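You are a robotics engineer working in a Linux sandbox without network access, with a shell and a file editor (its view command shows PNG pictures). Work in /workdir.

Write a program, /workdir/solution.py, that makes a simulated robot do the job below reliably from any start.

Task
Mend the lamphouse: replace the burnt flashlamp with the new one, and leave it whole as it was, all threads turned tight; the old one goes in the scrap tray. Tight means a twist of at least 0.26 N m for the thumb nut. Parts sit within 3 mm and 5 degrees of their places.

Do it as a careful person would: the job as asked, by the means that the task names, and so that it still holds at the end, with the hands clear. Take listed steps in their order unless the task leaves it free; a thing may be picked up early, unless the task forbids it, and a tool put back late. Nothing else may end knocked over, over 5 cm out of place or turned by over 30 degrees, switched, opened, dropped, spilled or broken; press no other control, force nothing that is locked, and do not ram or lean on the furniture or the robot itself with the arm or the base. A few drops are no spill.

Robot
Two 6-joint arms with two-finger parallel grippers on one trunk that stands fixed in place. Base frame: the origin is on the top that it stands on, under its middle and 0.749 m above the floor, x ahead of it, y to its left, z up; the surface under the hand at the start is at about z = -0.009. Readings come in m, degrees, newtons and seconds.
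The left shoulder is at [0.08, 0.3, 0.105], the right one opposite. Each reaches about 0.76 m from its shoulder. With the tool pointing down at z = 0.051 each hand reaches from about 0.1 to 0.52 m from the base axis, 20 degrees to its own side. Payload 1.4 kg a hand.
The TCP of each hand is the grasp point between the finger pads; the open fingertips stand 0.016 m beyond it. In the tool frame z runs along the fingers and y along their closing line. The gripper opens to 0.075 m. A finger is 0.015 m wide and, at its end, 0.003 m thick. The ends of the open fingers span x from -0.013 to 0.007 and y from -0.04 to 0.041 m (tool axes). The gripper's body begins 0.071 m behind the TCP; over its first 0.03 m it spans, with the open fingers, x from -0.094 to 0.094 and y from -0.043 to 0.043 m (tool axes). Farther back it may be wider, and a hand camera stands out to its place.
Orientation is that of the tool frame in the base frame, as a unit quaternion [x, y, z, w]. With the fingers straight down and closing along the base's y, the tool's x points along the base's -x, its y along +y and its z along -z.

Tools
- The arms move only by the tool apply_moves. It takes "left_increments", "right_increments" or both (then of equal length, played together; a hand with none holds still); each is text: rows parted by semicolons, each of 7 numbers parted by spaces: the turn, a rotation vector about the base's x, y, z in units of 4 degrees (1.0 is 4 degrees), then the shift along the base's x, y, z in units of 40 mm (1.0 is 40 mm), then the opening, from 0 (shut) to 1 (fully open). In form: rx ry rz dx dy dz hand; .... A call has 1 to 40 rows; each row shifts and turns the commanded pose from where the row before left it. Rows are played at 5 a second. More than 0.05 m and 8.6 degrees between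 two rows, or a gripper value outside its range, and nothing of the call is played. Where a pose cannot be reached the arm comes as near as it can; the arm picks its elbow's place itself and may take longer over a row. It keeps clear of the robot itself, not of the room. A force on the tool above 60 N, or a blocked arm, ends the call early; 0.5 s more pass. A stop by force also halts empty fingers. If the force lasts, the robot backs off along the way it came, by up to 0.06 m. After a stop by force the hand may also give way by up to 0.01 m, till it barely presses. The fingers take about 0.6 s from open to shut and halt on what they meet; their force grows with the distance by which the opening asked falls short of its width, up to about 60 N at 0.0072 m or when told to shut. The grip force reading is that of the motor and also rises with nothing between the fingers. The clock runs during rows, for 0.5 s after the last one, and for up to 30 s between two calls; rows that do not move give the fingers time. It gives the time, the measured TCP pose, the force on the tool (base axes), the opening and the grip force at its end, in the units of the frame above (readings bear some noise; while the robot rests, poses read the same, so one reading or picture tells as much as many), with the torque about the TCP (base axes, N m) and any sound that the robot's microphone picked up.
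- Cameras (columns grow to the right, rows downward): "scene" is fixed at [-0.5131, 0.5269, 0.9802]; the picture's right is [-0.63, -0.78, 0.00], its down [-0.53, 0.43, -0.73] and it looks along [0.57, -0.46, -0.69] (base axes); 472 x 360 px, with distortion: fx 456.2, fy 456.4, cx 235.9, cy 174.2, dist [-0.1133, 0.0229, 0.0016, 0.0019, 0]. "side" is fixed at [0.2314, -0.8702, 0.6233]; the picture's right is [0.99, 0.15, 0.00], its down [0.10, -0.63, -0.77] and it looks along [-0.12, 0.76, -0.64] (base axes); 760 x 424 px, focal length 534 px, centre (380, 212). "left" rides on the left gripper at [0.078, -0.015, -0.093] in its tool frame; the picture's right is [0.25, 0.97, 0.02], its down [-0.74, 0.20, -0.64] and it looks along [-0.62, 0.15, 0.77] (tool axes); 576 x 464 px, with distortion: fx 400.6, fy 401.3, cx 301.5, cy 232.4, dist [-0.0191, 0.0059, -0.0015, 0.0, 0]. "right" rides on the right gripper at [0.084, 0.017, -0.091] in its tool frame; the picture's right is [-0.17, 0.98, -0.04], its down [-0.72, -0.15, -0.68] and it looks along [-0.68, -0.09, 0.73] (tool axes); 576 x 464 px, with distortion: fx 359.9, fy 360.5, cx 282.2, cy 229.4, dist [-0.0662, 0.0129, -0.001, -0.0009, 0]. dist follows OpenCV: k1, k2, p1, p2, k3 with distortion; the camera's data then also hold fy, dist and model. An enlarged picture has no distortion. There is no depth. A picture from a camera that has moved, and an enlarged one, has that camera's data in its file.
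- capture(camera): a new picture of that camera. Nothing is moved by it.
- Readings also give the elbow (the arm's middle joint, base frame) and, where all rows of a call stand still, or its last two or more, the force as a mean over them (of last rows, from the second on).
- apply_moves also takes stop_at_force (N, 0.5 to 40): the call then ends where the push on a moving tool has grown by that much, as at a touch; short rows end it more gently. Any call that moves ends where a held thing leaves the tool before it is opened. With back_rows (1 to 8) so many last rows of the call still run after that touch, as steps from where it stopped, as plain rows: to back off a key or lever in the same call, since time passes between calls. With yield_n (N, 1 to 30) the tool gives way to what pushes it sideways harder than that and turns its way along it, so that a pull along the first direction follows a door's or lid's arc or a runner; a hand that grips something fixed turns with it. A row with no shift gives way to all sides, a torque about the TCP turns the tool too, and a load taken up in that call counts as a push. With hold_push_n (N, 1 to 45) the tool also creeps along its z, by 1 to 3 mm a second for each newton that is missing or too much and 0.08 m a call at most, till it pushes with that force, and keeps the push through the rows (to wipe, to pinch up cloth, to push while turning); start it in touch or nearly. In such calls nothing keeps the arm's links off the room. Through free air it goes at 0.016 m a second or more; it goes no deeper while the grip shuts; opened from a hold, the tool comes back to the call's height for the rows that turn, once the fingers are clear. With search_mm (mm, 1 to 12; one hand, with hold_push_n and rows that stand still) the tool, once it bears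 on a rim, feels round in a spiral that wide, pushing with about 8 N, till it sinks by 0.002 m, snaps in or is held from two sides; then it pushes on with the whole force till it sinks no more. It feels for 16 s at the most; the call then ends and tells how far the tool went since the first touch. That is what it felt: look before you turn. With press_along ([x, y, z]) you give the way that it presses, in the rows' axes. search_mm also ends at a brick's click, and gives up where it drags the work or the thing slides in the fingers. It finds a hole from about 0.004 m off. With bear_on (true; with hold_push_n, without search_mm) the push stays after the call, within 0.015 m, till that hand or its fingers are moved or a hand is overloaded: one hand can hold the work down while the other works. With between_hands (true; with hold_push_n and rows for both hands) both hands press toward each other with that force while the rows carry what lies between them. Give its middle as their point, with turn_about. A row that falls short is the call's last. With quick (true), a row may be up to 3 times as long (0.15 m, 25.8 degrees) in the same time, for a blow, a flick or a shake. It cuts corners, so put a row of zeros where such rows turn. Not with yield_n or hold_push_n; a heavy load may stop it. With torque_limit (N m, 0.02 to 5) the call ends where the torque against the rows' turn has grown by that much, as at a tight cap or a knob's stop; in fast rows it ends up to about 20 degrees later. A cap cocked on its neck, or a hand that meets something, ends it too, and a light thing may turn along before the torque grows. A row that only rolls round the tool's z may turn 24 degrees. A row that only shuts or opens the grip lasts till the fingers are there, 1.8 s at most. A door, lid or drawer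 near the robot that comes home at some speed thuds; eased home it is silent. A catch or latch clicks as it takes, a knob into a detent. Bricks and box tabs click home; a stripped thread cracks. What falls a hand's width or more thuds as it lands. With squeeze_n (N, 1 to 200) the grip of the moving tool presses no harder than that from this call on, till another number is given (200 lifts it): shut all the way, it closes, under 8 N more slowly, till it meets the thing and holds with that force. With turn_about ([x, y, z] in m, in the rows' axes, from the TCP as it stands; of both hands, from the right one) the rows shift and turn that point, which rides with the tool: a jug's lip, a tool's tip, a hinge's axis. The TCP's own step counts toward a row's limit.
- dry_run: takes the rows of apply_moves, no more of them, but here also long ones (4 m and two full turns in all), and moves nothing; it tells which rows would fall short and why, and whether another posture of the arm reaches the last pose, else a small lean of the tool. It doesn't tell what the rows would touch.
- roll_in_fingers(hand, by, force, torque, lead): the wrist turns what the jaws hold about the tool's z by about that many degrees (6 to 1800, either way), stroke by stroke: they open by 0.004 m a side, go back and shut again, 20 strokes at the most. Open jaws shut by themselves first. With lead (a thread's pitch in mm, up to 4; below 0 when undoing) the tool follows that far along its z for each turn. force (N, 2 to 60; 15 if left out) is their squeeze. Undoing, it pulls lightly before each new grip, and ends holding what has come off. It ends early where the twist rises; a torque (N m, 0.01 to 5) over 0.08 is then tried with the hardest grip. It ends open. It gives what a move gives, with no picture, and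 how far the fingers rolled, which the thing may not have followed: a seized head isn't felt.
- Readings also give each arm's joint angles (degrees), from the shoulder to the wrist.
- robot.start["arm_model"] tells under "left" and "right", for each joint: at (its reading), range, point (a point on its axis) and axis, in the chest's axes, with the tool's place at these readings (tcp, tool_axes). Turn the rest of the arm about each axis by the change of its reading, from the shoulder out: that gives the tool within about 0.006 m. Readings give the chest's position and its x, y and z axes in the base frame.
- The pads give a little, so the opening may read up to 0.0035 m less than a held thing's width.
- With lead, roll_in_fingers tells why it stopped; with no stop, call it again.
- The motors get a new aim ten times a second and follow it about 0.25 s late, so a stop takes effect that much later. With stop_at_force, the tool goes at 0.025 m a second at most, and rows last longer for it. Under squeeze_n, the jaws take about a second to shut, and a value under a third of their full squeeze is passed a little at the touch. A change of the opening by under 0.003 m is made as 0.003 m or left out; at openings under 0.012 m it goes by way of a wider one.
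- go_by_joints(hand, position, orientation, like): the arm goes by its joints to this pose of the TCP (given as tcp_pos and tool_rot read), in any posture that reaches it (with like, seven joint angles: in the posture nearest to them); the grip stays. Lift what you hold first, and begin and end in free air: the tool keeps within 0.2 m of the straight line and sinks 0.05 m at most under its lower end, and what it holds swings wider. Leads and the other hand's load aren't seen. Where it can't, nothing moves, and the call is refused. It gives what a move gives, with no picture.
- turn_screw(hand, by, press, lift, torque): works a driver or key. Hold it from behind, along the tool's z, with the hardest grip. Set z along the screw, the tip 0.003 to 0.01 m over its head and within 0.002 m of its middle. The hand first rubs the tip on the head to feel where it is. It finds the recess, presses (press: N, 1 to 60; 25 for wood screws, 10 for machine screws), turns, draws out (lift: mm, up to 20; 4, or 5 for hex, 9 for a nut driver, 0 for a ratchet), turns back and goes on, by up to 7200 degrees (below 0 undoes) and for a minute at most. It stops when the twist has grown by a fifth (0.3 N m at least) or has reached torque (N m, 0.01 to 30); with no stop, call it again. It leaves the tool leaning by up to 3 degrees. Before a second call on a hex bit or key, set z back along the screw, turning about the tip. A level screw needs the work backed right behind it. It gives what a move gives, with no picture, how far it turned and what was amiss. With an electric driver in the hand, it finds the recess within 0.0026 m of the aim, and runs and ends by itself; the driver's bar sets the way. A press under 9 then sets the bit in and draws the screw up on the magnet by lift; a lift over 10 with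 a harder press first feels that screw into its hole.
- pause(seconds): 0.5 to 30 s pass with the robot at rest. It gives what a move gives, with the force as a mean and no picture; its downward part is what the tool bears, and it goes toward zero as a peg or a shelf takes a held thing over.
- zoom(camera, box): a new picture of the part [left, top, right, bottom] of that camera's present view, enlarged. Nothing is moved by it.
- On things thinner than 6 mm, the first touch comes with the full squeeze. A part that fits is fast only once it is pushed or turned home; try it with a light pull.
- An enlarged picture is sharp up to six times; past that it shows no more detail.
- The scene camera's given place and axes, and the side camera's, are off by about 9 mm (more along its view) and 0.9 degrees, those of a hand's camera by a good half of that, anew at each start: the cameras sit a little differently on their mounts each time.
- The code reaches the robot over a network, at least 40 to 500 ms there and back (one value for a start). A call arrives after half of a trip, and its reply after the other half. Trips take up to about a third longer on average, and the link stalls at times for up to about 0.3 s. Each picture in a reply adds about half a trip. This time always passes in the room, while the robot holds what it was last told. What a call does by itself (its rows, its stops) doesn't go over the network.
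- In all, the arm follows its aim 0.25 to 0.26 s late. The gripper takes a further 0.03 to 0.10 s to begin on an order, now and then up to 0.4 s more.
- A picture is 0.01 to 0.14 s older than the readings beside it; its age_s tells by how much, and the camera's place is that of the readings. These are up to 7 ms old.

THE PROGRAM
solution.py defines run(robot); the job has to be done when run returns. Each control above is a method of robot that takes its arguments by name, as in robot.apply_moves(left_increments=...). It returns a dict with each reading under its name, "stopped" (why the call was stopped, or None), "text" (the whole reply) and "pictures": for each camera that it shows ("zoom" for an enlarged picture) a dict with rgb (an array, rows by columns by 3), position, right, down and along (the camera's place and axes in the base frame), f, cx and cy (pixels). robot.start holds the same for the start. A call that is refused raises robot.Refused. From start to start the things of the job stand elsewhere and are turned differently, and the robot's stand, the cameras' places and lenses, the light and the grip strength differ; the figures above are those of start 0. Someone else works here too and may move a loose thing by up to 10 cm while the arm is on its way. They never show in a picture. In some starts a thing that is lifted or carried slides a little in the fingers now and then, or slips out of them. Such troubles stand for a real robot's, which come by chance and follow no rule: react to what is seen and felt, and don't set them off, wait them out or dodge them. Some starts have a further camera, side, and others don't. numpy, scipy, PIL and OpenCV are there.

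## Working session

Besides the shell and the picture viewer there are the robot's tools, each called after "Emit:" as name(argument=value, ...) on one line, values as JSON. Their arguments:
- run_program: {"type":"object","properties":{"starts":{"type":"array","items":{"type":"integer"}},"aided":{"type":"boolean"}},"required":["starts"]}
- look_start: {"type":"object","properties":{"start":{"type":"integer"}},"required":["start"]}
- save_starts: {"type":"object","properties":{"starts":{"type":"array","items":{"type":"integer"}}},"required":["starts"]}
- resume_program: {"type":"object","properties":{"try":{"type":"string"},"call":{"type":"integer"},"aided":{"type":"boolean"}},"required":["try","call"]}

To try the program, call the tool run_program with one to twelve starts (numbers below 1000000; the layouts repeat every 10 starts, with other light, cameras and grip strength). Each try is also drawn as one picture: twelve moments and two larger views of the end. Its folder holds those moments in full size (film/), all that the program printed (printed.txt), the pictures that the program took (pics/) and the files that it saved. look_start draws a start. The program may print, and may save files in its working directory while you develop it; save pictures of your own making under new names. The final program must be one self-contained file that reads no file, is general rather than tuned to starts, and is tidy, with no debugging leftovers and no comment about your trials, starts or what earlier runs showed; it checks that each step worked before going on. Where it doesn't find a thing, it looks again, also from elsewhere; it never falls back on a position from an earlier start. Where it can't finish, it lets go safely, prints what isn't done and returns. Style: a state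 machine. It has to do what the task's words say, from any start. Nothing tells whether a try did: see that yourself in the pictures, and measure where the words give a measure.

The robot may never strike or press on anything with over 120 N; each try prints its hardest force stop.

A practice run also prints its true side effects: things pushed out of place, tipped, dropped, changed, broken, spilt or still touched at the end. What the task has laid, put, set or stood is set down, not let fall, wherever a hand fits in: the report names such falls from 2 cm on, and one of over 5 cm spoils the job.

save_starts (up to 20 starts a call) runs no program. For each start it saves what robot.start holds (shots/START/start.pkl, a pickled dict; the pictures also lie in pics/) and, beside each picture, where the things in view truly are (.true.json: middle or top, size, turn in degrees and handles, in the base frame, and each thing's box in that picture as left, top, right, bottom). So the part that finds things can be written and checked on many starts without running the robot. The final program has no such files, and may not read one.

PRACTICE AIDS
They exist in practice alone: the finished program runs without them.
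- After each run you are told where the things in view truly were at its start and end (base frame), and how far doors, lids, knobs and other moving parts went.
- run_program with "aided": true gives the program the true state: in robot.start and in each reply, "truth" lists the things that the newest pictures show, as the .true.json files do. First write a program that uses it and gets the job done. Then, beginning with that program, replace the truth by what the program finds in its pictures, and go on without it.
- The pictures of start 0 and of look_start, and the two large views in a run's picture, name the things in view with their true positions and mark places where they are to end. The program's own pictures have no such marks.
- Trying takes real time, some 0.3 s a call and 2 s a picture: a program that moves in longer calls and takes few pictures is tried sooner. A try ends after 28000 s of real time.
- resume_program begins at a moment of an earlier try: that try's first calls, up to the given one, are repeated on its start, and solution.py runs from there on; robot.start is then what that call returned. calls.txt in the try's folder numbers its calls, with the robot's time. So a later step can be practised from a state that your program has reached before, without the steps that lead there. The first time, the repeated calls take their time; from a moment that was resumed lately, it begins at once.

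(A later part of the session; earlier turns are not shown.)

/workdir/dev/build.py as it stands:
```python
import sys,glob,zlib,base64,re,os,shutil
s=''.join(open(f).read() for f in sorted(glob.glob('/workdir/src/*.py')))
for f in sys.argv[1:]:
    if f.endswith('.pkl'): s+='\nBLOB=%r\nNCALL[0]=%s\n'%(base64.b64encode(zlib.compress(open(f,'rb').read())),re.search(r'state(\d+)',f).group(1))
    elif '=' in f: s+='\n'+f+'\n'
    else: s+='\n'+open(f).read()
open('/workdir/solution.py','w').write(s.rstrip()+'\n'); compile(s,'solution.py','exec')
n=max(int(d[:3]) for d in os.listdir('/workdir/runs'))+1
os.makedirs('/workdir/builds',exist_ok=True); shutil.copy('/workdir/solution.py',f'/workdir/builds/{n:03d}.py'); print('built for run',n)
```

```bash
cd /workdir; cat src/80_hands.py
```

```text
# ----------------------------------------------------------------------------- taking and placing parts

LAST_RESORT = 30
IN_SEAT = spread((0.7, 0.5, 0.2), (0.2, 0.2, 0.5))


class Hands:
    """Chooses grips, and takes parts from one place to another. It shuns the postures of earlier mishaps."""

    def __init__(self, room, eyes):
        self.room, self.eyes, self.belief = room, eyes, room.belief
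        self.plots = {}
        self.mishaps = []

    def use(self, arm):
        self.room.make_way(arm)
        self.eyes.acquaint(arm)

    # Choosing

    def holds(self, part, leans=None):
        """Costs and poses in the tool's frame at which a part can be held, with one end in the camera's view."""
        floor = self.belief.pose()[2, 3] + (0.003 if part.parent is self.room.tray else 0) - part.pose()[2, 3]
        ahead = 0.5 * max(part.solid.bounds()[1][0] * part.scale() - 0.048, 0)
        lean = np.array(leans or ([0, -8, 8, -16, 16, -24, 24, -32, 32] if ahead else [0])) * DEG
        tips = max(part.tips * part.scale(), floor + 0.0008) + 0.007 * np.abs(lean)
        tool = raised(pose(ahead * EX), tips) @ spin(EY, lean) @ spin(EX, np.pi) @ pose(-FINGERTIP * EZ)
        return 2 * np.abs(lean), inv(tool)

    def likenesses(self, part):
        """Costs and turns that leave a part as it lies. A lamp in pockets can be taken from aside, too."""
        pocketed = part in (self.room.old_lamp, self.room.new_lamp) and part.parent in (self.room.cradle, self.room.body)
        rolls = np.array([0, -8, 8, -16, 16] if pocketed else [0]) * DEG
        return np.repeat(3 * np.abs(rolls), len(part.turns)), np.vstack(part.turns @ spin(EX, rolls)[:, None])

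    def strain(self, arm, part, hold, poses, on):
        """How awkward it is to have a part at these poses on something; infinite where it can't be done."""
        tools = poses @ inv(hold)
        cost = np.full(len(tools), np.inf)
        reach = norm((tools[:, :3, 3] - arm.base)[:, :2])
        some = np.flatnonzero(reach < 0.62)
        if len(some):
            q = arm.solve(np.stack([tools[some], raised(tools[some], part.entry + 0.012)]))
            leeway = arm.leeway(q).min(0)
            some, q, leeway = some[leeway > 1.5 * DEG], q[:, leeway > 1.5 * DEG], leeway[leeway > 1.5 * DEG]
        if len(some):
            skip = [part, self.room.other(arm)] + ([] if on is self.belief else self.room.pile(on))
            load = apply(hold, part.solid.frame(0.03) * part.scale())
            clear = self.room.clearance(arm, q, part.opening(), load, skip, False, 0.018 * (on is self.belief)).min(0)
            cost[some] = np.where(clear > -0.002, ramp(leeway, 8 * DEG, 0) + 4 * ramp(clear, 0.025, -0.002) ** 2
                                  + 6 * ramp(reach[some], 0.28, 0.6) ** 2, np.inf)
            for which, posture in self.mishaps:
                cost[some] += 1.2 * (which is arm) * ramp(norm((q[0] - posture) * JOINT_EFFORT), 0.16, 0.06)
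        return cost

    def place_pose(self, on, base):
        return self.belief.pose() @ base if on is self.belief else on.spot(base)

    def reversal(self, part, turns, on, bases):
        """For each turn and base, the cost of putting the hood or the plate back the other way round."""
        one_way = on is self.room.body and part in (self.room.hood, self.room.plate)
        return LAST_RESORT * one_way * (np.outer((part.seat @ turns)[..., 0, 0], bases[:, 0, 0]) < 0)

    def plan(self, part, on, bases, costs, least=np.inf):
        """The best arm, turn of the part, hold and one of the bases to bring a part to; None if there is none."""
        best, (tolls, turns) = None, self.likenesses(part)
        costs = costs + self.reversal(part, turns, on, bases)
        for arm in self.room.arms:
            for cost, hold in zip(*self.holds(part)):
                cost = cost + tolls + (0 if arm in self.eyes.acquainted else 0.3)
                if cost.min() < least:
                    cost = cost + self.strain(arm, part, hold, part.pose() @ turns, part.parent)
                if cost.min() < least:
                    cost = cost[:, None] + costs + self.strain(arm, part, hold, self.place_pose(on, bases), on)
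                if cost.min() < least:
                    turn, base = np.unravel_index(cost.argmin(), cost.shape)
                    least, best = cost.min(), (arm, turns[turn], hold, bases[base])
        return best

    def parking(self, part):
        """Poses on the bare table where a part has room, and their costs."""
        free = ndimage.binary_closing(self.eyes.bare, iterations=2)
        points = apply(self.belief.pose(), CHART[free] + 0.004 * EZ)
        apart = [thing.distance(points) - 0.012 * (thing is self.room.stand)
                 for thing in self.room.known([part]) if thing.parent is self.belief]
        apart += [other.solid.distance(apply(inv(self.belief.pose() @ base), points) / other.scale())
                  for other, base in self.plots.items() if other is not part and other.parent is self.room.body]
        free[free] = np.min(apart, 0) > 0.011
        space = ndimage.distance_transform_edt(free) * CELL
        high = part.solid.bounds()[1] * part.scale()
        cells = np.argwhere(space > high[1])
        if not len(cells):
            raise Trouble(f"the table has no room for the {part.name}")
        cells, yaws = self.belief.random.choice(cells, 30000), self.belief.random.uniform(0, TURN, 30000)
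        spine = np.linspace(-1, 1, 15)[:, None, None] * (high[0] - 0.7 * high[1]) * rot(np.outer(yaws, EZ))[:, :2, 0]
        spare = ndimage.map_coordinates(space, (cells + spine / CELL).T, order=1).min(1) - high[1]
        some = np.flatnonzero(spare > 0)[:400]
        if not len(some):
            raise Trouble(f"the table has no room for the {part.name}")
        bases = flat(CHART[tuple(cells[some].T)] + part.lift(), yaws[some])
        return bases, 2 * norm((bases - part.pose())[:, :2, 3]) + 0.8 * ramp(spare[some], 0.02, 0)

    def book(self, part):
        """Keeps a place on the table free for a part."""
        plan = self.plan(part, self.belief, *self.parking(part))
        if plan:
            self.plots[part] = plan[3]

    # Moving

    def approach(self, arm, target, thing):
        """Takes the hand high over a pose at a thing, and makes sure that the thing is still there."""
        T = target()
        top = max([each.rim()[:, 2].max() for each in self.room.pile(thing)]) if thing else -np.inf
        height = max(top + FINGERTIP + 0.02 - T[2, 3], 0.035)
        over = arm.upward(T, height)[-1]
        self.room.go(arm, over)
        self.check_hold(arm)
        seen = not thing or self.eyes.look(arm, thing) or self.eyes.look(arm, thing, thing.rim())
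        if not seen:
            self.refind(arm, thing)
        if norm((target() - T)[:2, 3]) > 0.015 or (np.abs(offset(T, target())[3:]) / DEG > (20, 20, 8)).any():
            raise Trouble("the aim has moved")
        if not seen:
            self.room.make_way(arm)
            self.room.go(arm, over)

    def refind(self, arm, thing):
        if not self.eyes.inspect(arm, thing):
            lowest = thing.lowest()
            self.eyes.find(thing if lowest is not thing and self.eyes.inspect(arm, lowest) else lowest)

    @staticmethod
    def holding(arm, part):
        return (-0.01 if part.tilt else -0.0045) < arm.gap - part.width * part.scale() < 0.004

    def check_hold(self, arm):
        if arm.held and not self.holding(arm, arm.held):
            raise Trouble(f"the {arm.held.name} has slipped")

    def seek(self, arm):
        """Finds a part that has left the fingers: where it came from or was to go, or else on the table."""
        part, lost = arm.held, arm.held.pose()
        fallen = flat(lost[:3, 3] * (1, 1, 0) + part.lift(), bearing(lost[:, 0]))
        arm.held = None
        self.back_off(arm)
        for on, base in part.haunts[::-1] + [(self.belief, fallen)]:
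            part.put(on, base, spread((4, 4, 2), (1, 2, 4)))
            if norm((part.pose() - lost)[:2, 3]) < 0.04 and self.eyes.study(arm, part):
                return
        self.eyes.find(part)

    def straddle(self, arm, part, target):
        """Brings the open fingers to both sides of a part."""
        arm.asked = part.opening() + 0.012
        self.approach(arm, target, part)
        above = (part.solid.bounds()[1][2] - part.tips) * part.scale() + 0.004
        arm.asked = part.opening()
        arm.move(raised(target(), above))
        self.eyes.look(arm, part)
        arm.settle(raised(target(), above), within=2 * MM, tries=2)
        arm.steer(raised(target(), 0.004))
        self.eyes.look(arm, part)
        arm.settle(target(), within=0.6 * MM, tries=4)

    def clasp(self, arm, part):
        arm.grip(0, squeeze_n=part.squeeze)
        if not self.holding(arm, part):
            raise Trouble(f"the fingers didn't close on the {part.name}")

    def adopt(self, arm, part, turn, hold):
        """Believes from now on that a part, turned into its like, goes with the hand."""
        slid = offset(hold, inv(arm.pose()) @ part.pose() @ turn) * (1, 0, 1, 0, 1, 0)
        part.haunts, part.seat = [(part.parent, part.base)], part.seat @ spun_like(pose(), EZ, turn)
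        part.put(arm, hold @ nudge(slid), spread((1.5, 0.5, 1.5 * part.sway), (1.5, 2 * part.sway, 0.7)))
        arm.held = part

    def draw_up(self, arm, height, force):
        """Pulls straight up, with that force at most. Tells whether the hand rose."""
        start = arm.pose()
        for _ in range(25):
            risen, spare = arm.pose()[2, 3] - start[2, 3], force + arm.push()
            if risen > height:
                return True
            if spare < 1:
                break
            arm.steer(raised(start, risen + min(0.0015 * spare, 0.008)), free=False)
        arm.play([arm.q + arm.sag] * 2)
        return False

    def pick(self, arm, part, turn, hold):
        self.straddle(arm, part, lambda: part.pose() @ turn @ inv(hold))
        self.clasp(arm, part)
        guided = 0 if part.parent is self.belief else part.entry
        self.adopt(arm, part, turn, hold)
        free = arm.pose()[2, 3] + guided + 0.004
        for force in (12, 15, 18):
            if self.draw_up(arm, free - arm.pose()[2, 3], force):
                break
            self.wriggle(arm, -5)
        else:
            part.put(*part.haunts[0], spread(2, 2))
            self.release(arm, part)
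            raise Trouble(f"the {part.name} sticks")
        self.check_hold(arm)
        self.eyes.look(arm)

    @staticmethod
    def wriggle(arm, push, strength=1.0):
        """Presses down with that force, while it nudges the held part to all sides and twists it."""
        angles = np.arange(12) * TURN / 6
        leads = [arm.lead_for((strength * np.cos(angle), strength * np.sin(angle), -push),
                              (0, 0, 0.25 * strength * np.sin(1.5 * angle))) for angle in angles]
        arm.play(arm.q + arm.sag + np.array(leads + 2 * [arm.lead_for(-push * EZ)]))

    @staticmethod
    def touch_down(arm, target):
        """Lowers the hand toward a pose till it bears on something. Tells how far above the pose that is."""
        gliding = max(arm.push(), 1.0)
        for _ in range(25):
            above = arm.pose()[2, 3] - target[2, 3]
            if arm.push() > gliding + 3 or above < -0.008:
                break
            arm.steer(raised(target, above - 0.003), free=False)
        return arm.pose()[2, 3] - target[2, 3]

    def lay(self, arm, target):
        """Sets the held part down on something flat."""
        arm.move(raised(target(), 0.016))
        self.eyes.look(arm)
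        arm.steer(raised(target(), 0.01))
        if self.touch_down(arm, target()) > 0.0075:
            raise Trouble(f"the {arm.held.name} came down on something")

    def insert(self, arm, target):
        """Lowers the held part into its guides. Where it is caught, it tries again a little aside."""
        part, body = arm.held, self.room.body
        entry = part.entry * part.scale()
        arm.move(raised(target(), entry + 0.012))
        self.eyes.look(arm, body)
        for attempt in range(14):
            aside = pose(0.5 * MM * np.sqrt(max(attempt - 1, 0)) * rot(2.4 * attempt * EZ)[0])
            arm.steer(raised(aside @ target(), entry + 0.006))
            self.eyes.look(arm, body)
            self.eyes.look(arm, body, self.near_end(arm))
            for height in (0.004, 0.003, 0.002):
                arm.settle(raised(aside @ target(), entry + height), within=0.4 * MM, tries=2)
            above = self.touch_down(arm, aside @ target())
            for _ in range(3):
                if above > 0.002:
                    self.wriggle(arm, 2)
                    before, above = above, self.touch_down(arm, raised(arm.pose(), target()[2, 3] - arm.pose()[2, 3]))
                    if above > before - 0.002:
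                        break
            self.check_hold(arm)
            part.doubt((1, 0.1, 1.5 * part.sway), (1, 3 * part.sway, 0.3))
            self.eyes.look(arm, body)
            rim = part.rim()
            miss = rim - apply(target() @ inv(arm.pose()), rim)
            if miss[:, 2].max() < 0.0035 and norm(miss[:, :2]).max() < 0.0055:
                return
            arm.move(raised(target(), entry + 0.012), pace=0.005)
        raise Trouble(f"the {part.name} doesn't go into its place")

    @staticmethod
    def near_end(arm):
        """Points around the end of the held part that the camera sees best."""
        rim = arm.held.rim(0.005)
        ahead = apply(inv(arm.pose()), rim)[:, 0]
        return surroundings(rim[ahead > min(ahead.max(), 0.06) - 0.03])

    def release(self, arm, part):
        """Takes the strain off, opens the fingers and draws them up."""
        arm.play([arm.q + arm.sag + arm.lead_for(-EZ)] * 2)
        width, T = arm.gap, arm.pose()
        arm.play([arm.q + arm.sag] * 3, [width + 0.004, part.opening(), part.opening()])
        arm.held = None
        arm.follow(arm.upward(T, 0.035))

    def let_sink(self, arm, part):
        """Draws the fingers off a part on its edge so that the upper one helps it over, and sees how it ends up."""
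        arm.play([arm.q + arm.sag] * 3, arm.gap + 0.008)
        arm.held = None
        arm.move(arm.pose() @ pose((0, -0.03 * arm.pose()[2, 1], -0.035)), pace=0.004)
        self.eyes.find(part)

    def back_off(self, arm):
        """Takes a hand up from wherever a step has left it; an empty one opens first."""
        if not arm.held:
            arm.play([arm.q + arm.sag] * 2, min(arm.gap + 0.015, OPEN))
        if arm.pose()[2, 3] < 0.12:
            arm.follow(arm.upward(arm.pose(), min(0.135 - arm.pose()[2, 3], 0.05)))

    def place(self, arm, on, base):
        part = arm.held
        part.haunts.append((on, base))

        def target():
            return self.place_pose(on, base) @ part.tipped(part.tilt) @ inv(arm.hold())

        self.approach(arm, target, None if on is self.belief else on)
        if on is self.room.body:
            self.insert(arm, target)
            part.put(on, base, spread(1.5, (1, 1.5, 1.5)))
        else:
            self.lay(arm, target)
            part.put(on, base, spread((4, 4, 0.3 if on is self.belief else 3), (0.2, 0.2, 4)))
        if part.tilt:
            self.let_sink(arm, part)
            return
        self.release(arm, part)
        if not (self.eyes.look(arm, part) or self.eyes.inspect(arm, part)):
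            self.refind(arm, part)
            raise Trouble(f"the {part.name} isn't where it was put")

    def deliver(self, arm, on, bases, costs):
        """Puts what a hand holds at one of these places. Tells whether it reaches any."""
        part = arm.held
        costs = costs + self.reversal(part, pose(), on, bases)
        costs = costs + self.strain(arm, part, arm.hold(), self.place_pose(on, bases) @ part.tipped(part.tilt), on)
        if costs.min() < LAST_RESORT:
            self.place(arm, on, bases[costs.argmin()])
        return costs.min() < LAST_RESORT

    def set_aside(self, arm):
        if not self.deliver(arm, self.belief, *self.parking(arm.held)):
            raise Trouble(f"the {arm.name} reaches no place for the {arm.held.name}")

    def tip_back(self, part):
        """Turns a part that has fallen over toward its foot, at a place from where it can be taken again."""
        def strain(arm, hold, poses):
            return self.strain(arm, part, hold, poses, self.belief)

        def hold_at(tilt, yaw, lean):
            tool = spin(EZ, yaw) @ spin(EY, lean) @ downward((FINGERTIP - 0.004) * EZ, 0)
            return inv(pose(part.middle()) @ spin(EX, -tilt) @ tool)

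        plans, (bases, costs) = [], self.parking(part)
        places, turns = self.belief.pose() @ bases, part.turns if part.tilt > 170 * DEG else part.turns[:1]
        ways = [(arm, *heave) for arm in self.room.arms for heave in part.heaves]
        costs = costs + 2 * np.min([strain(arm, hold_at(0, yaw, lean), places) for arm, yaw, lean, _ in ways], 0)
        for arm, yaw, lean, swing in ways:
            hold, tilt = hold_at(part.tilt, yaw, lean), part.tilt - np.clip(part.tilt, -swing, swing)
            taking, laying = strain(arm, hold, part.pose() @ turns), costs + strain(arm, hold, places @ part.tipped(tilt))
            plans.append((taking.min() + laying.min() + 6 * abs(tilt),
                          arm, turns[taking.argmin()], hold, bases[laying.argmin()], tilt))
        cost, arm, turn, hold, base, tilt = min(plans, key=lambda plan: plan[0])
        if not np.isfinite(cost):
            raise Trouble(f"no hand can stand the {part.name} up")
        self.use(arm)
        self.pick(arm, part, turn, hold)
        part.tilt = tilt
        self.place(arm, self.belief, base)

    def stand_up(self, part):
        for _ in range(4):
            if part.tilt:
                self.tip_back(part)
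        if part.tilt:
            raise Trouble(f"the {part.name} doesn't stand up")

    def bring(self, part, on, bases, costs=0):
        """Takes a part to one of these places, by way of the table if no hand reaches both ends."""
        if part.parent in self.room.arms:
            if not part.tilt and self.deliver(part.parent, on, bases, costs):
                return
            self.set_aside(part.parent)
        self.stand_up(part)
        plan = self.plan(part, on, bases, costs, LAST_RESORT)
        if plan is None and on is not self.belief:
            stops, _ = self.parking(part)
            middle = (part.pose() + self.place_pose(on, bases[0]))[:2, 3] / 2
            self.bring(part, self.belief, stops, 12 * norm(stops[:, :2, 3] - middle))
            plan = self.plan(part, on, bases, costs)
        if plan is None:
            raise Trouble(f"no hand can bring the {part.name} there")
        arm, turn, hold, base = plan
        self.use(arm)
        self.pick(arm, part, turn, hold)
        self.place(arm, on, base)
```

```bash
cd /workdir; cat src/85_spanner.py; sed -n 1,219p src/40_belief.py
```

```text
# ----------------------------------------------------------------------------- turning a nut

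# Twists in N m. TIGHT lies well over the 0.26 that are asked for, as the joints' friction blurs the readings.
SNUG = 0.18
TIGHT = 0.42
ANGLES = np.arange(0, 360, 5) * DEG


def best_stroke(costs, enough):
    """The worth, beginning and end of a long and easy stroke, given the cost of each of the ANGLES."""
    strokes = [(0, 0, 0)]
    for most in (1.0, 1.5, 2.2, 3.0, 4.5, 6.5, 9.0):
        for run, in ndimage.find_objects(ndimage.label(np.tile(costs, 2) < most)[0]):
            low, high = run.start * ANGLES[1], (run.stop - 1) * ANGLES[1]
            strokes.append((min(high - low, enough) / (2 + most), low, high))
    return max(strokes, key=lambda stroke: (round(stroke[0], 6), stroke[2] - stroke[1]))


class Spanner:
    """A hand at a nut that sits on its stud. It turns the nut in strokes; angles grow as it is undone.

    A lamphouse that would turn along is held by a helper, or else pressed down with ballast newtons."""

    def __init__(self, hands, nut, lean=0):
        self.hands, self.room, self.nut = hands, hands.room, nut
        self.hold = hands.holds(nut, [lean])[1][0]
        self.costs = {arm: hands.strain(arm, nut, self.hold, nut.pose() @ spin(EZ, ANGLES), self.room.body)
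                      for arm in self.room.arms}
        self.arm = self.low = self.high = self.angle = self.helper = None
        self.idle, self.ballast = [np.array([0.04, 0.11])], 0

    def alone(self):
        """Gives the work to the hand with the best stroke."""
        strokes = [(*best_stroke(self.costs[arm], 210 * DEG), arm) for arm in self.room.arms]
        _, self.low, self.high, self.arm = max(strokes, key=lambda stroke: stroke[0])
        if self.high - self.low < 24 * DEG:
            raise Trouble(f"no hand can turn the {self.nut.name}")
        return self

    def braced(self, other_nut):
        """Has one hand keep the lamphouse from turning, by the other nut, if there is a stroke beside it."""
        gap, tools, strokes = self.nut.opening() + 0.012, self.tool(ANGLES), []
        helpers = {Spanner(self.hands, other_nut, lean): 0.03 * abs(lean) for lean in (0, -20, 20)}
        for arm, mate in (self.room.arms, self.room.arms[::-1]):
            mine, radii = arm.bulk(arm.solve(np.stack([tools, raised(tools, 0.04)])), gap)
            for helper, toll in helpers.items():
                for k in np.flatnonzero(np.isfinite(helper.costs[mate]))[::2]:
                    theirs, sizes = mate.bulk(mate.solve(helper.tool(ANGLES[k])), gap)
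                    apart = (cdist(mine.reshape(-1, 3), theirs) - sizes).min(1).reshape(mine.shape[:3]) - radii
                    costs = self.costs[arm] + helper.costs[mate][k] + toll + 9 * ramp(apart.min((0, 2)), 0.06, 0.01) ** 2
                    strokes.append((*best_stroke(costs, 60 * DEG), arm, helper, ANGLES[k]))
        _, self.low, self.high, self.arm, helper, angle = max(strokes, key=lambda stroke: stroke[0], default=[0] * 6)
        if self.high - self.low < 24 * DEG:
            self.ballast = 15
            return self.alone()
        helper.arm = self.room.other(self.arm)
        self.hands.eyes.acquaint(self.arm)
        helper.reach(angle)
        self.helper, self.room.bracing = helper, helper.arm
        return self

    def tool(self, angle):
        return self.nut.pose() @ spin(EZ, angle) @ inv(self.hold)

    def aims(self, end, step):
        angles = np.linspace(self.angle, end, int(abs(end - self.angle) / step) + 2)
        self.angle = end
        return self.arm.trace(self.tool(angles)) + self.arm.sag

    def height(self):
        """How far the nut stands above the clamp plate."""
        return (inv(self.room.body.pose()) @ self.nut.pose())[2, 3] / self.nut.scale() - NUT_Z

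    def count(self, angle):
        """Believes that the nut has followed its thread for this angle."""
        self.nut.base = raised(self.nut.base, np.clip(PITCH * angle / TURN, -self.height(), THREAD - self.height()))
        self.nut.doubt((0, 0, 0.3 * abs(angle) / TURN), 0)

    def reach(self, angle):
        self.hands.use(self.arm)
        self.hands.straddle(self.arm, self.nut, lambda: self.tool(angle))
        self.angle = angle
        self.hands.clasp(self.arm, self.nut)

    def regrip(self, angle):
        """Opens the fingers, turns back to an angle and shuts them again."""
        arm = self.arm
        arm.play([arm.q + arm.sag], self.nut.opening())
        if arm.adrift:
            arm.reaim()
        arm.play(self.aims(angle, 22 * DEG), quick=True)
        if not self.hands.eyes.look(arm, self.nut) and not self.hands.eyes.look(arm, self.nut):
            raise Trouble(f"the {self.nut.name} isn't seen on its stud")
        arm.settle(self.tool(angle), within=1.2 * MM, tries=2)
        self.hands.clasp(arm, self.nut)

    def wind_up(self, sense):
        """Sees to a grip from which the hand can turn that way, and tells how far it can."""
        start, end = (self.low, self.high)[::sense]
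        if self.angle is None:
            self.reach(start)
        elif sense * (end - self.angle) < 4 * DEG or self.arm.adrift or not self.hands.holding(self.arm, self.nut):
            self.regrip(start)
        return abs(end - self.angle)

    def turn(self, by, push=0.0, **options):
        """Turns the nut while pressing it down with that force. Tells whether the turn was stopped."""
        start, aims = self.angle, self.aims(self.angle + by, 21 * DEG)
        aims = aims + self.arm.lead_for(-push * EZ, q=aims)
        stopped = self.arm.play(np.vstack([aims[1:], aims[-1]]), quick=True, **options)
        if stopped:
            middle = (self.low + self.high) / 2
            self.angle = middle + rotvec(self.arm.pose() @ inv(self.tool(middle)))[2]
        self.count(self.angle - start)
        return stopped

    def check_stand(self, before):
        """Looks whether the lamphouse has stood the twist."""
        self.hands.eyes.look(self.arm, self.room.body)
        if abs(offset(before, self.room.body.pose())[5]) > (8 if self.helper else 2) * DEG:
            self.room.slippery = True
            raise Trouble(f"the lamphouse turns along with the {self.nut.name}")

    def loosen(self):
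        self.wind_up(1)
        before = self.room.body.pose()
        for step in (8 * DEG, 12 * DEG, 20 * DEG):
            self.turn(min(self.wind_up(1), step), self.ballast)
            self.check_stand(before)

    def undo(self):
        """Turns the nut off its thread, and ends holding it above the stud."""
        arm, nut, pull = self.arm, self.nut, 7
        for _ in range(int(14 * TURN / (self.high - self.low))):
            self.turn(self.wind_up(1))
            if self.height() > THREAD - 0.0004 and self.hands.holding(arm, nut):
                on_stud, pull = arm.pose(), min(pull + 1.5 * (self.high - self.low) / TURN, 15)
                if self.hands.draw_up(arm, 0.004, pull):
                    nut.base = raised(nut.base, (arm.pose() - on_stud)[2, 3])
                    self.hands.adopt(arm, nut, spin(EZ, self.angle), self.hold)
                    nut.haunts = [(self.room.body, nut.seat)]
                    self.hands.draw_up(arm, nut.entry + 0.002, pull + 3)
                    self.hands.check_hold(arm)
                    return
        raise Trouble(f"the {nut.name} doesn't come off")

    def torques(self):
        """The twist against tightening, as it is read and as the wrist's lag tells it."""
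        return np.array([self.arm.twist, (Arm.STIFFNESS * (self.arm.q - self.arm.aim) * self.arm.axes[:, 2])[5]])

    def twist(self):
        """The twist beyond that of a nut that runs freely."""
        return np.mean(self.torques() - np.median(self.idle, 0))

    def run_down(self, height):
        """Runs the nut down its thread till it stands that high above the clamp plate, or meets resistance."""
        for _ in range(int(11 * TURN / (self.high - self.low))):
            stroke = self.wind_up(-1)
            by = np.clip((self.height() - height) / PITCH * TURN, 2 * DEG, stroke)
            if self.turn(-by, push=2, torque_limit=0.2) or self.height() < height + 0.0001:
                return

    def draw_to(self, wanted):
        """Turns the nut on in small steps till the twist is as wanted, or nearly so where things slip.

        Tells how far that was."""
        twists, turned, before = [SNUG], 0, None
        while len(twists) < 100 and (np.array(twists) > 0.28).sum() < 30:
            bearing_down = max(twists[-2:]) > 0.1
            step = min(self.wind_up(-1), (5 if bearing_down else 12) * DEG)
            before = before if bearing_down and before is not None else self.room.body.pose()
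            self.turn(-step, self.ballast * bearing_down)
            twists, turned = twists + [self.twist()], turned + step
            if twists[-1] > 0.14:
                self.check_stand(before)
            elif not bearing_down:
                self.idle.append(self.torques())
            enough = min(wanted, 0.36) if self.ballast or (np.array(twists) > 0.28).sum() > 12 else wanted
            if len(twists) > 2 and twists[-1] > enough and twists[-2] > enough - 0.1:
                return turned
        raise Trouble(f"the {self.nut.name} doesn't get tight")

    def let_go(self):
        """Takes the hands off, and tells how high the nut is seen to stand."""
        eyes = self.hands.eyes
        self.hands.release(self.arm, self.nut)
        self.nut.doubt((0, 0, 0.5), 0)
        seen = eyes.look(self.arm, self.nut)
        if self.helper:
            self.room.rest(self.arm)
            self.room.bracing = None
            self.helper.let_go()
        if not (seen or eyes.inspect(self.arm, self.nut)):
            raise Trouble(f"the {self.nut.name} isn't seen on its stud")
        return self.height()


# ----------------------------------------------------------------------------- what the robot believes

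class Belief:
    """One Kalman filter over the errors of arms and cameras, the parts' scale and the things' poses."""

    def __init__(self):
        self.x, self.P = np.zeros(0), np.zeros((0, 0))
        self.random = np.random.default_rng(0)
        self.table_slot = self.add([0.008])

    def add(self, sigma):
        slot = slice(len(self.x), len(self.x) + len(sigma))
        self.x, self.P = np.pad(self.x, (0, len(sigma))), np.pad(self.P, (0, len(sigma)))
        self.loosen(slot, sigma)
        return slot

    def loosen(self, slot, sigma, keep=1.0):
        """Keeps that share of what is known of a slot, and adds doubt."""
        self.x, self.P = self.x.copy(), self.P.copy()
        self.x[slot] *= keep
        self.P[slot] *= keep
        self.P[:, slot] *= keep
        self.P[slot, slot] += np.diag(np.square(sigma))

    def value(self, slot, x=None):
        return (self.x if x is None else x)[..., slot]

    def pose(self, x=None):
        """The frame of the table's top."""
        return pose(EZ * (self.value(self.table_slot, x) - 0.007))

    def match(self, picture, camera, things, screens, within):
        """Fits the things' edges to those within that distance. Nothing is believed until the Match is accepted."""
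        def seen(x, which):
            back = inv(camera.pose(x))
            return np.array([back @ thing.placed(x) for thing in which])

        def outlines(x):
            placed = list(zip([thing.solid for thing in things + screens], seen(x, things + screens)))
            return [Outline(picture, solid, T, placed) for solid, T in placed[:len(things)]]

        root = np.linalg.cholesky(self.P + 1e-14 * np.eye(len(self.x)))
        z, reach = np.zeros(len(self.x)), None
        while True:
            x = self.x + root @ z
            lines = outlines(x)
            shown = [k for k, line in enumerate(lines) if line.count]
            if sum(line.count for line in lines) < 12:
                return Match(self, things, lines)
            changes = np.moveaxis(seen(x + 1e-3 * root.T, things) - seen(x, things)[:, None], 1, -1)[:, :3] / 1e-3
            slopes = np.vstack([lines[k].slopes(changes[k]) for k in shown])
            blur = np.mean([lines[k].blur for k in shown])
            widest = np.clip(within * picture.focal[0] / np.median(norm(lines[shown[0]].points)), 8, 80)
            reach = reach / 2.2 if reach else np.clip(2.5 * np.percentile(norm(slopes), 85), 6 * blur, widest)
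            for k in shown:
                lines[k].search(max(reach, 3 * blur))
            place, strength, weight = [np.concatenate([getattr(lines[k], name) for k in shown])
                                       for name in ("place", "strength", "weight")]
            ways = np.linalg.eigh(slopes.T @ slopes)[1][:, -6 * len(shown):]
            slopes = slopes @ ways
            starts = self.random.normal(size=(int(2 * reach) if reach > 4 * blur else 0, ways.shape[1]))
            starts *= np.minimum(1.2, 0.4 * reach / np.sqrt(np.square(starts @ slopes.T).mean(1)))[:, None]
            step, trust = align(slopes, place, strength, weight, -z @ ways,
                                np.vstack([np.zeros(ways.shape[1]), starts]),
                                np.geomspace(max(reach / 4, blur), max(reach / 25, blur), 14))
            z = z + ways @ step
            if reach < 3 * blur:
                break
        x = self.x + root @ z
        known = ways @ ((slopes.T * (0.5 * trust / blur ** 2)) @ slopes) @ ways.T
        return Match(self, things, outlines(x), x, root @ np.linalg.solve(np.eye(len(z)) + known, root.T), norm(z))


class Match:
    """A fit to one picture: the belief it leads to, and which of the expected edges were found."""

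    def __init__(self, belief, things, lines, x=None, P=None, surprise=0.0):
        self.belief, self.lines, self.x, self.P, self.surprise = belief, lines, x, P, surprise
        self.tally = {thing: np.zeros((2, 2)) for thing in things}
        for thing, line in zip(things, lines):
            if line.count and x is not None:
                groups = np.stack([line.lengthwise, ~line.lengthwise], 1)
                self.tally[thing] = np.array([line.weight * line.support(), line.weight]) @ groups

    def count(self, *things):
        """The edges found and expected, each lengthwise and crosswise."""
        return sum(self.tally[thing] for thing in things or self.tally)

    def share(self, *things):
        found, expected = self.count(*things)
        return ((found + 3 * found.sum() / (expected.sum() + 0.5)) / (expected + 3)).min()

    def merit(self):
        found, expected = self.count().sum(1)
        return 2 * found - expected

    def beats(self, other, share):
        """Whether it finds clearly more edges than another fit does."""
        return self.merit() > other.merit() + 2 + share * min(self.count()[1].sum(), 30)

    def good(self, least):
        return self.share() >= least and self.surprise < 7

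    def accept(self):
        self.belief.x, self.belief.P = self.x, (self.P + self.P.T) / 2


class Thing:
    """A solid whose pose is known against a parent: the table, another thing or a hand.

    Without a parent it has yet to be found. size is the slot of its scale. Its mark is the patch
    of colour by which it is sought: stuff, length, width and height over the table in mm. It is
    sought within a quarter turn of its heading. On the table it lies in one of its rests: turned
    by a yaw, and tipped about its own x by a tilt."""

    def __init__(self, belief, name, solid, size, mark=None):
        self.belief, self.name, self.solid, self.size, self.mark = belief, name, solid, size, mark
        self.parent, self.base, self.heading = None, np.eye(4), -TURN / 4
        self.rests, self.tilt = [(0, 0)], 0
        self.slot = belief.add(spread(1, 1))

    def put(self, parent, base, sigma):
        """Against another thing, base is given at scale 1."""
        self.parent, self.base = parent, base
        self.belief.loosen(self.slot, sigma, keep=0)

    def doubt(self, shift, turn):
        self.belief.loosen(self.slot, spread(shift, turn))

    def scales(self, x=None):
        return np.ones(3) + self.belief.value(self.size, x)

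    def scale(self):
        return self.scales().mean()

    def spot(self, base, x=None):
        """The pose in the room of a place on this thing."""
        return self.pose(x) @ pose(self.scales(x) * base[..., :3, 3], base[..., :3, :3])

    def pose(self, x=None):
        origin = self.parent.spot(self.base, x) if isinstance(self.parent, Thing) else self.parent.pose(x) @ self.base
        return origin @ nudge(self.belief.value(self.slot, x)) @ self.tipped(self.tilt * (self.parent is self.belief))

    def middle(self):
        return np.mean(self.solid.bounds(), 0) * self.scale()

    def tipped(self, tilt):
        """Its pose on the table at this tilt, against the pose in which it would stand there."""
        if not tilt:
            return np.eye(4)
        T = spin(EX, tilt) @ pose(-self.middle())
        return raised(T, -apply(T, self.solid.corners * self.scale())[:, 2].min())

    def placed(self, x=None):
        """The map from the solid's own measures into the room."""
        return self.pose(x) @ pose(R=self.scales(x)[..., None] * np.eye(3))

    def rim(self, step=0.015):
        return apply(self.placed(), self.solid.frame(step))

    def distance(self, points):
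        return self.solid.distance(apply(np.linalg.inv(self.placed()), points)) * self.scale()

    def lift(self):
        """How far over the table its frame is when it lies there."""
        return max(-self.solid.bounds()[0][2], 0) * EZ

    def lowest(self):
        """The thing at the bottom of the pile that this one is in."""
        return self.parent.lowest() if isinstance(self.parent, Thing) else self


class Part(Thing):
    """A thing that the hands take, by its width and with the fingertips at the height tips.

    It belongs at seat on the lamphouse, and is guided for the last way down, which is entry.
    sway tells how much it tends to shift and tip between the fingers. Its heaves are the ways to
    tip it back: the hand's yaw against it, the hand's lean as it grips, and how far it can turn."""

    def __init__(self, *described, seat, entry, width, tips, squeeze, sway=1.0, round_about=False):
        super().__init__(*described)
        self.seat, self.entry, self.width, self.tips, self.squeeze = pose(seat), entry, width, tips, squeeze
        self.turns = spin(EZ, np.linspace(0, TURN, 18 if round_about else 2, endpoint=False))
        self.sway, self.haunts, self.heaves = sway, [], []

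    def opening(self):
        return self.width * self.scale() + 0.015


class Camera:
    """A camera on an arm or in the room, whose given place is a little off."""

    def __init__(self, robot, belief, name, arm=None):
        self.robot, self.belief, self.name, self.arm = robot, belief, name, arm
        self.lens = Picture(robot.capture(camera=name)["pictures"][name])
        self.mount = inv(arm.read_pose(arm.q)) @ self.lens.given if arm else self.lens.given
        self.slot = belief.add(spread((4, 4, 6), 0.3) if arm else spread((7, 7, 12), 0.9))

    def pose(self, x=None, q=None):
        bracket = self.arm.pose(x, q) @ inv(Arm.TO_FINGERS) if self.arm else np.eye(4)
        return bracket @ self.mount @ nudge(self.belief.value(self.slot, x))

    def shoot(self, points=None):
        """A new picture, enlarged around these points of the room if there are any."""
        if points is None:
            data = self.robot.capture(camera=self.name)["pictures"][self.name]
        else:
            size = self.lens.size
            pixels = np.clip(self.lens.project(apply(inv(self.pose()), points)), 0, size)
            half = size / 2 * np.clip(((np.ptp(pixels, axis=0) + 30) / size).max(), 1 / 6, 0.9)
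            middle = np.clip((pixels.min(0) + pixels.max(0)) / 2, half, size - half)
            box = [int(v) for v in (*(middle - half), *(middle + half))]
            data = self.robot.zoom(camera=self.name, box=box)["pictures"]["zoom"]
        picture = Picture(data, self.lens.gain)
        if self.arm:
            self.arm.note(picture.given @ inv(self.mount))
        return picture
```

```bash
cd /workdir; cat src/60_room.py; python3 dev/build.py dev/hooks.py dev/drop.py STOP=13; cat dev/fake.py | head -60
```

```text
# ----------------------------------------------------------------------------- the room and ways through it

JOINT_EFFORT = np.array([0.3, 0.3, 0.3, 0.15, 0.15, 0.08])


class Room:
    """The arms and all things, with the means to move among them."""

    def __init__(self, robot):
        self.belief = belief = Belief()
        self.arms = [Arm(robot, belief, side) for side in ("left", "right")]
        self.camera = Camera(robot, belief, "scene")
        size = belief.add([0.06])
        self.stand = Thing(belief, "stand", stand_shape(), belief.add([0]))
        self.leaflet = Thing(belief, "leaflet", leaflet_shape(), belief.add([0.01, 0.03, 0.02]))
        self.tray = Thing(belief, "scrap tray", tray_shape(), belief.add([0.025, 0.018, 0.02]), (RED, 180, 102, 18))
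        self.cradle = Thing(belief, "lamp cradle", cradle_shape(), size, (BLUE, 140, 50, 7))
        self.body = Thing(belief, "lamphouse", body_shape(), size, (ORANGE, 200, 46, 70))
        self.old_lamp, self.new_lamp = [
            Part(belief, which + " flashlamp", lamp_shape(), size, (PLAIN, 120, 12, 6),
                 seat=LAMP_Z * EZ, entry=0.007, width=0.010, tips=-0.009, squeeze=12, sway=0.4)
            for which in ("burnt", "new")]
        self.hood = Part(belief, "reflector hood", hood_shape(), size, (GOLD, 146, 40, 18),
                         seat=HOOD_Z * EZ, entry=0.018, width=0.0337, tips=0.005, squeeze=35)
        self.plate = Part(belief, "clamp plate", plate_shape(), size, (ORANGE, 200, 46, 8),
                          seat=PLATE_Z * EZ, entry=STUD_TOP - PLATE_Z, width=0.0438, tips=0.0008, squeeze=45)
        self.nuts = [
            Part(belief, which + " thumb nut", nut_shape(), size, (DARK, 26, 26, 12), seat=(x, 0, NUT_Z + THREAD),
                 entry=STUD_TOP - NUT_Z - THREAD, width=0.0274, tips=0.003, squeeze=200, round_about=True)
            for which, x in (("first", -STUD_X), ("second", STUD_X))]
        self.hood.rests = np.array([(0, 0), (0, 90), (0, -90), (0, 180)]) * DEG
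        self.hood.heaves = np.transpose(combinations([0, 180], [0, -15, 15], [35, 45])) * DEG
        for nut in self.nuts:
            nut.rests = np.array([(0, 0), (0, 180), *zip(*combinations(range(0, 360, 30), [41, 90]))]) * DEG
            nut.heaves = np.array([(90, -33, 73), (-90, 40, 73), (90, 0, 41), (90, -20, 41), (-90, 20, 41)]) * DEG
        self.things = [self.stand, self.leaflet, self.tray, self.cradle, self.body, self.old_lamp, self.new_lamp,
                       self.hood, self.plate, *self.nuts]
        self.working, self.bracing, self.slippery = self.arms[0], None, False
        self.stand.put(belief, pose(0.007 * EZ), spread(0, 0))
        self.postures = {arm: self.sample_postures(arm) for arm in self.arms}

    def known(self, skip=()):
        return [thing for thing in self.things if thing.lowest().parent and thing not in skip]

    def other(self, arm):
        return self.arms[arm is self.arms[0]]

    def screens(self, skip=()):
        return self.known(skip) + [arm for arm in self.arms if arm not in skip]

    def pile(self, thing):
        """The thing with all that it lies on or under."""
        return [other for other in self.things if other.lowest() is thing.lowest()]

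    def overlaps(self, thing):
        """Whether a thing is supposed to be where another one is."""
        core = apply(thing.placed(), thing.solid.frame() * (0.8, 0.6, 0)) + 0.004 * EZ
        return any(other.distance(core).min() < 0 for other in self.known(self.pile(thing)))

    def among_things(self):
        """The part of the chart that lies between the robot and the things on its table, or beside the leaflet."""
        points = [thing.rim() for thing in self.known([self.stand]) if thing.parent is self.belief]
        if self.leaflet.parent:
            points.append(apply(self.leaflet.pose(), self.leaflet.solid.frame() * (1.9, 0.8, 0)))
        sides = ConvexHull(np.vstack(points + [arm.base for arm in self.arms] + [-0.03 * EX])[:, :2]).equations
        return (CHART[..., :2] @ sides[:, :2].T + sides[:, 2]).max(-1) < 0

    @staticmethod
    def blind_spots(arm):
        """The pixels of a hand's camera that the fingers and their load cover."""
        lens, back = arm.camera.lens, inv(arm.camera.pose())
        pixels = np.stack(np.meshgrid(*[np.arange(3.5, size, 8) for size in lens.size]), -1)
        depth, _ = first_hit([(own.solid, back @ own.placed()) for own in (arm, arm.held) if own], lens.rays(pixels))
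        covered = ndimage.binary_dilation(np.isfinite(depth).reshape(pixels.shape[:2]))
        return cv2.resize(covered.astype(np.uint8), lens.size.tolist()) > 0

    def sample_postures(self, arm, count=3000):
        """Joint angles with the hand all over the table, pointing down or leaning outward."""
        way, reach, height, roll = self.belief.random.uniform((-115 * DEG, 0.13, 0.05, -112 * DEG),
                                                              (115 * DEG, 0.48, 0.21, 112 * DEG), (count, 4)).T
        places = arm.base + np.column_stack([reach * np.cos(way), reach * np.sin(way), height])
        q = arm.solve(downward(places, way + np.pi + roll), read=True)
        return arm.within_limits(q[arm.leeway(q) > -12 * DEG], 3 * DEG)

    def clearance(self, arm, q, gap=None, load=None, skip=(), table=True, shy=0.0):
        """For rows of joint angles, how far the hand, the forearm and a load keep from everything.

        load is points in the tool's frame; left out, it is the thing that the hand holds. The robot's
        own stand counts as nearer by shy."""
        if load is None:
            load = apply(inv(arm.pose()), arm.held.rim()) if arm.held else np.zeros((0, 3))
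        balls = np.vstack([arm.balls(gap), np.pad(load, ((0, 0), (0, 1)))])
        centres, radii = apply(arm.pose(q=q), balls[:, :3]), balls[:, 3]
        shoulder, elbow = np.split(arm.limb(q, 1, 2), 2, -2)
        bone = elbow - shoulder
        along = np.clip(((centres - shoulder) * bone).sum(-1) / (bone * bone).sum(-1), 0, 1)
        least = (norm(centres - shoulder - along[..., None] * bone) - radii - 0.036).min(-1)
        centres, radii = np.concatenate([centres, arm.forearm(q)], -2), np.pad(radii, (0, 7), constant_values=0.045)
        other = self.other(arm)
        theirs, sizes = other.bulk(other.q)
        points = centres.reshape(-1, 3)
        apart = points[:, 2] - self.belief.pose()[2, 3] if table else np.ones(len(points))
        near = ((points > theirs.min(0) - 0.15) & (points < theirs.max(0) + 0.15)).all(1) & (other not in skip)
        apart[near] = np.minimum(apart[near], (cdist(points[near], theirs) - sizes).min(1) - 0.01)
        berths = {self.leaflet: 0.004, self.stand: 0.004 + shy * (radii > 0)}
        apart = apart.reshape(centres.shape[:-1])
        for thing in self.known([*skip, arm.held]):
            apart = np.minimum(apart, thing.distance(points).reshape(apart.shape) - berths.get(thing, 0))
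        return np.minimum(least, (apart - radii).min(-1))

    @staticmethod
    def stretch(arm, a, b):
        """Rows of joint angles from a to b, without a."""
        T = arm.read_pose(np.linspace(a, b, 6))
        step = offset(T[:-1], T[1:])
        count = int(5 * max(norm(step[:, :3]).max() / 0.022, norm(step[:, 3:]).max() / (7 * DEG))) + 1
        return np.linspace(a, b, count + 1)[1:]

    def route(self, arm, goal, margin):
        """Rows of joint angles to a goal, by a short way that keeps well clear and carries a load low."""
        ends = np.array([arm.q, goal])
        at_ends = self.clearance(arm, ends)
        if at_ends[1] < -0.003:
            raise Trouble(f"there is no room for the {arm.name}")
        margin = min(margin, at_ends.min() - 0.002)
        postures = self.belief.random.permutation(self.postures[arm])[:900]
        lifted = np.vstack([arm.solve(raised(arm.pose(q=ends), height), ends) for height in (0.02, 0.045, 0.08)])
        nodes = np.vstack([arm.within_limits(lifted[arm.leeway(lifted) > -15 * DEG], 2 * DEG), postures])
        nodes = np.vstack([ends, nodes[self.clearance(arm, nodes) > margin + 0.004]])
        length = cdist(nodes * JOINT_EFFORT, nodes * JOINT_EFFORT)
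        height = arm.read_pose(nodes)[:, 2, 3]
        cost = length * (1 + (3 * (height + height[:, None]) if arm.held else 0)) + 0.03
        checked = np.eye(len(nodes), dtype=bool)
        for attempt in range(400):
            if attempt == 40:
                cost[(length > 0.22) & ~checked] = np.inf
            before = dijkstra(cost, indices=1, return_predecessors=True)[1]
            way = [0]
            while way[-1] > 1 or len(way) == 1:
                way.append(before[way[-1]])
            if way[-1] < 0:
                break
            legs = {(a, b): self.stretch(arm, nodes[a], nodes[b]) for a, b in zip(way, way[1:])}
            if all(checked[leg] for leg in legs):
                return np.vstack(list(legs.values()))
            for (a, b), rows in legs.items():
                if not checked[a, b]:
                    clear = self.clearance(arm, np.linspace(nodes[a], nodes[b], 2 * len(rows) + 1))
                    toll = np.inf if clear.min() < margin else 4 * ramp(clear, 0.03, 0).mean() * length[a, b]
                    cost[a, b] = cost[b, a] = cost[a, b] + toll
                    checked[a, b] = checked[b, a] = True
        raise Trouble(f"there is no free way for the {arm.name}")

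    def go(self, arm, goal):
        """Takes an arm through free air to these joint angles."""
        if arm.adrift:
            arm.reaim()
        for margin in (0.01, 0.016, 0.024):
            path = self.route(arm, goal, margin)
            if not arm.refuses(path):
                arm.follow(path)
                arm.reaim()
                arm.sag += 0.15 * (np.clip(arm.aim - arm.q, -2 * DEG, 2 * DEG) - arm.sag)
                return
        raise Trouble(f"the {arm.name} would meet the robot itself")

    def rest(self, arm):
        """Folds an arm away on its own side."""
        way, reach = combinations(np.arange(0, 100, 10) * DEG, [0.19, 0.23, 0.28])
        turned = way * np.sign(arm.base[1])
        places = arm.base + np.column_stack([reach * np.cos(turned), reach * np.sin(turned), 0.165 + 0 * way])
        q = arm.within_limits(arm.solve(downward(places, turned + np.pi), read=True), 3 * DEG)
        goal = q[np.argmax(np.minimum(self.clearance(arm, q), 0.035) - 0.01 * np.abs(way - 60 * DEG) - 0.05 * reach)]
        if np.abs(goal - arm.q).max() > 12 * DEG:
            self.go(arm, goal)

    def make_way(self, arm):
        self.working = arm
        if self.other(arm) is not self.bracing:
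            self.rest(self.other(arm))


built for run 25
# kinematic fake: no physics, eyes replaced by truth; tests planning only
from off import *
import traceback,os,off
if os.environ.get('HOOKS'): os.environ['DBG']='/tmp/fakedbg'; exec(open('/workdir/dev/hooks.py').read(),off.__dict__)
class Fake:
    class Refused(Exception): pass
    def __init__(s,k): s.start=pickle.load(open(f'/workdir/shots/{k}/start.pkl','rb')); s.t=0; s.calls=0; s.last=s.start
    def capture(s,camera): return {'pictures':s.start['pictures']}
    def go_by_joints(s,**k): return s.start
def layout(k,move=None,rng=None):
    L={}
    for n in ('lamphouse body','leaflet','scrap tray','lamp cradle'):
        t=next((t for t in (tru(k%10+10*j,n) for j in range(4)) if t),None)
        L[n]=flat((*t['centre'][:2],0),(wrap(t['yaw']*DEG+np.pi/2,np.pi)-np.pi/2))
        if n=='lamphouse body': sc=t['size'][0]/.23
    return L,sc
def trial(k,move=None,seed=0,verbose=True):
    rb=Fake(k); job=Job(rb); R=job.room; B=R.belief; L,sc=layout(k); B.x[R.body.size]=sc-1; B.random=np.random.default_rng(seed); rng=B.random
    stats={'minclear':1,'rows':0}; paths=[]; notes=[]
    def play(self,aims,gaps=None,**o):
        aims=self.within_limits(np.array(aims),.6*DEG); gaps=np.broadcast_to(self.asked if gaps is None else gaps,len(aims))
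        T=self.read_pose(np.vstack([self.aim,aims])); d=offset(T[:-1],T[1:]); f=3 if o.get('quick') else 1
        assert norm(d[:,:3]).max()<.05*f and norm(d[:,3:]).max()<8.6*DEG*f,(norm(d[:,:3]).max(),norm(d[:,3:]).max()/DEG)
        paths.append(T[:,:3,3]); self.aim=self.q=aims[-1]; self.asked=gaps[-1]; self.gap=self.asked if self.asked else self.wide; self.solid=finger_shape(self.gap); rb.t+=.2*len(aims)+.7
    Arm.reaim=lambda s:setattr(s,"adrift",False); Arm.play=play; Arm.refuses=lambda s,p:False; Arm.wide=0
    def clasp(s,arm,part): arm.wide=part.width*sc; arm.grip(0)
    Hands.clasp=clasp
    def td(arm,target): arm.move(target); return 0
    Hands.touch_down=staticmethod(td)
    Spanner.twist=lambda s,readings=1: (s.height()<1e-5)*.6
    Eyes.look=lambda s,*a,**k: True
    def glance(s,arm): s.bare=R.among_things()
    Eyes.glance=glance; Eyes.measure_fingers=lambda s,a:None
    View.__init__=lambda s,*a:None
    ov=Eyes.__dict__.get('_ov',Eyes.overview); Eyes._ov=ov
    Eyes.overview=lambda s: ov(s)[:0]
    names={R.body:'lamphouse body',R.leaflet:'leaflet',R.tray:'scrap tray',R.cradle:'lamp cradle'}
    def spot(s,views,thing,wrong=()):
        thing.put(B,L[names[thing]],ANYWHERE)
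        if thing is R.cradle and move:
            th=getattr(R,move); b0=th.base
            for _ in range(100):
                th.base=pose(rot(EZ*rng.uniform(0,TURN))[0]*rng.uniform(.06,.1))@b0@spin(EZ,rng.uniform(-.3,.3))
                if all(o.distance(th.rim()).min()>.015 for o in R.known(R.pile(th))) and th.base[0,3]>.1: break
            else: th.base=b0
        return True
    Eyes.spot=spot
    go=Room.__dict__.get('_go',Room.go); Room._go=go
    rt=Room.__dict__.get('_rt',Room.route); Room._rt=rt
    def route(s,arm,goal,margin):
        t0=time.time(); p=rt(s,arm,goal,margin); c=s.clearance(arm,p).min(); stats['minclear']=min(stats['minclear'],c); stats['rows']+=len(p)
        if c<.004 or time.time()-t0>2 or len(p)>60: notes.append('route %s c=%.0f rows=%d %.1fs'%(arm.side,c*1000,len(p),time.time()-t0))
        return p
    Room.route=route
    pk=Hands.__dict__.get('_pk',Hands.pick); Hands._pk=pk
    def pick(s,arm,part,turn,hold): notes.append('%s:%s%.0f'%(part.name.split()[-1][-5:],arm.side[0].upper(),np.arcsin(hold[2,0])/DEG)); pk(s,arm,part,turn,hold)
    Hands.pick=pick
    un=Spanner.__dict__.get('_un',Spanner.undo); Spanner._un=un
    def undo(s): notes.append('stroke%s%.0f'%(s.arm.side[0].upper(),(s.high-s.low)/DEG)); un(s)
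    Spanner.undo=undo
```

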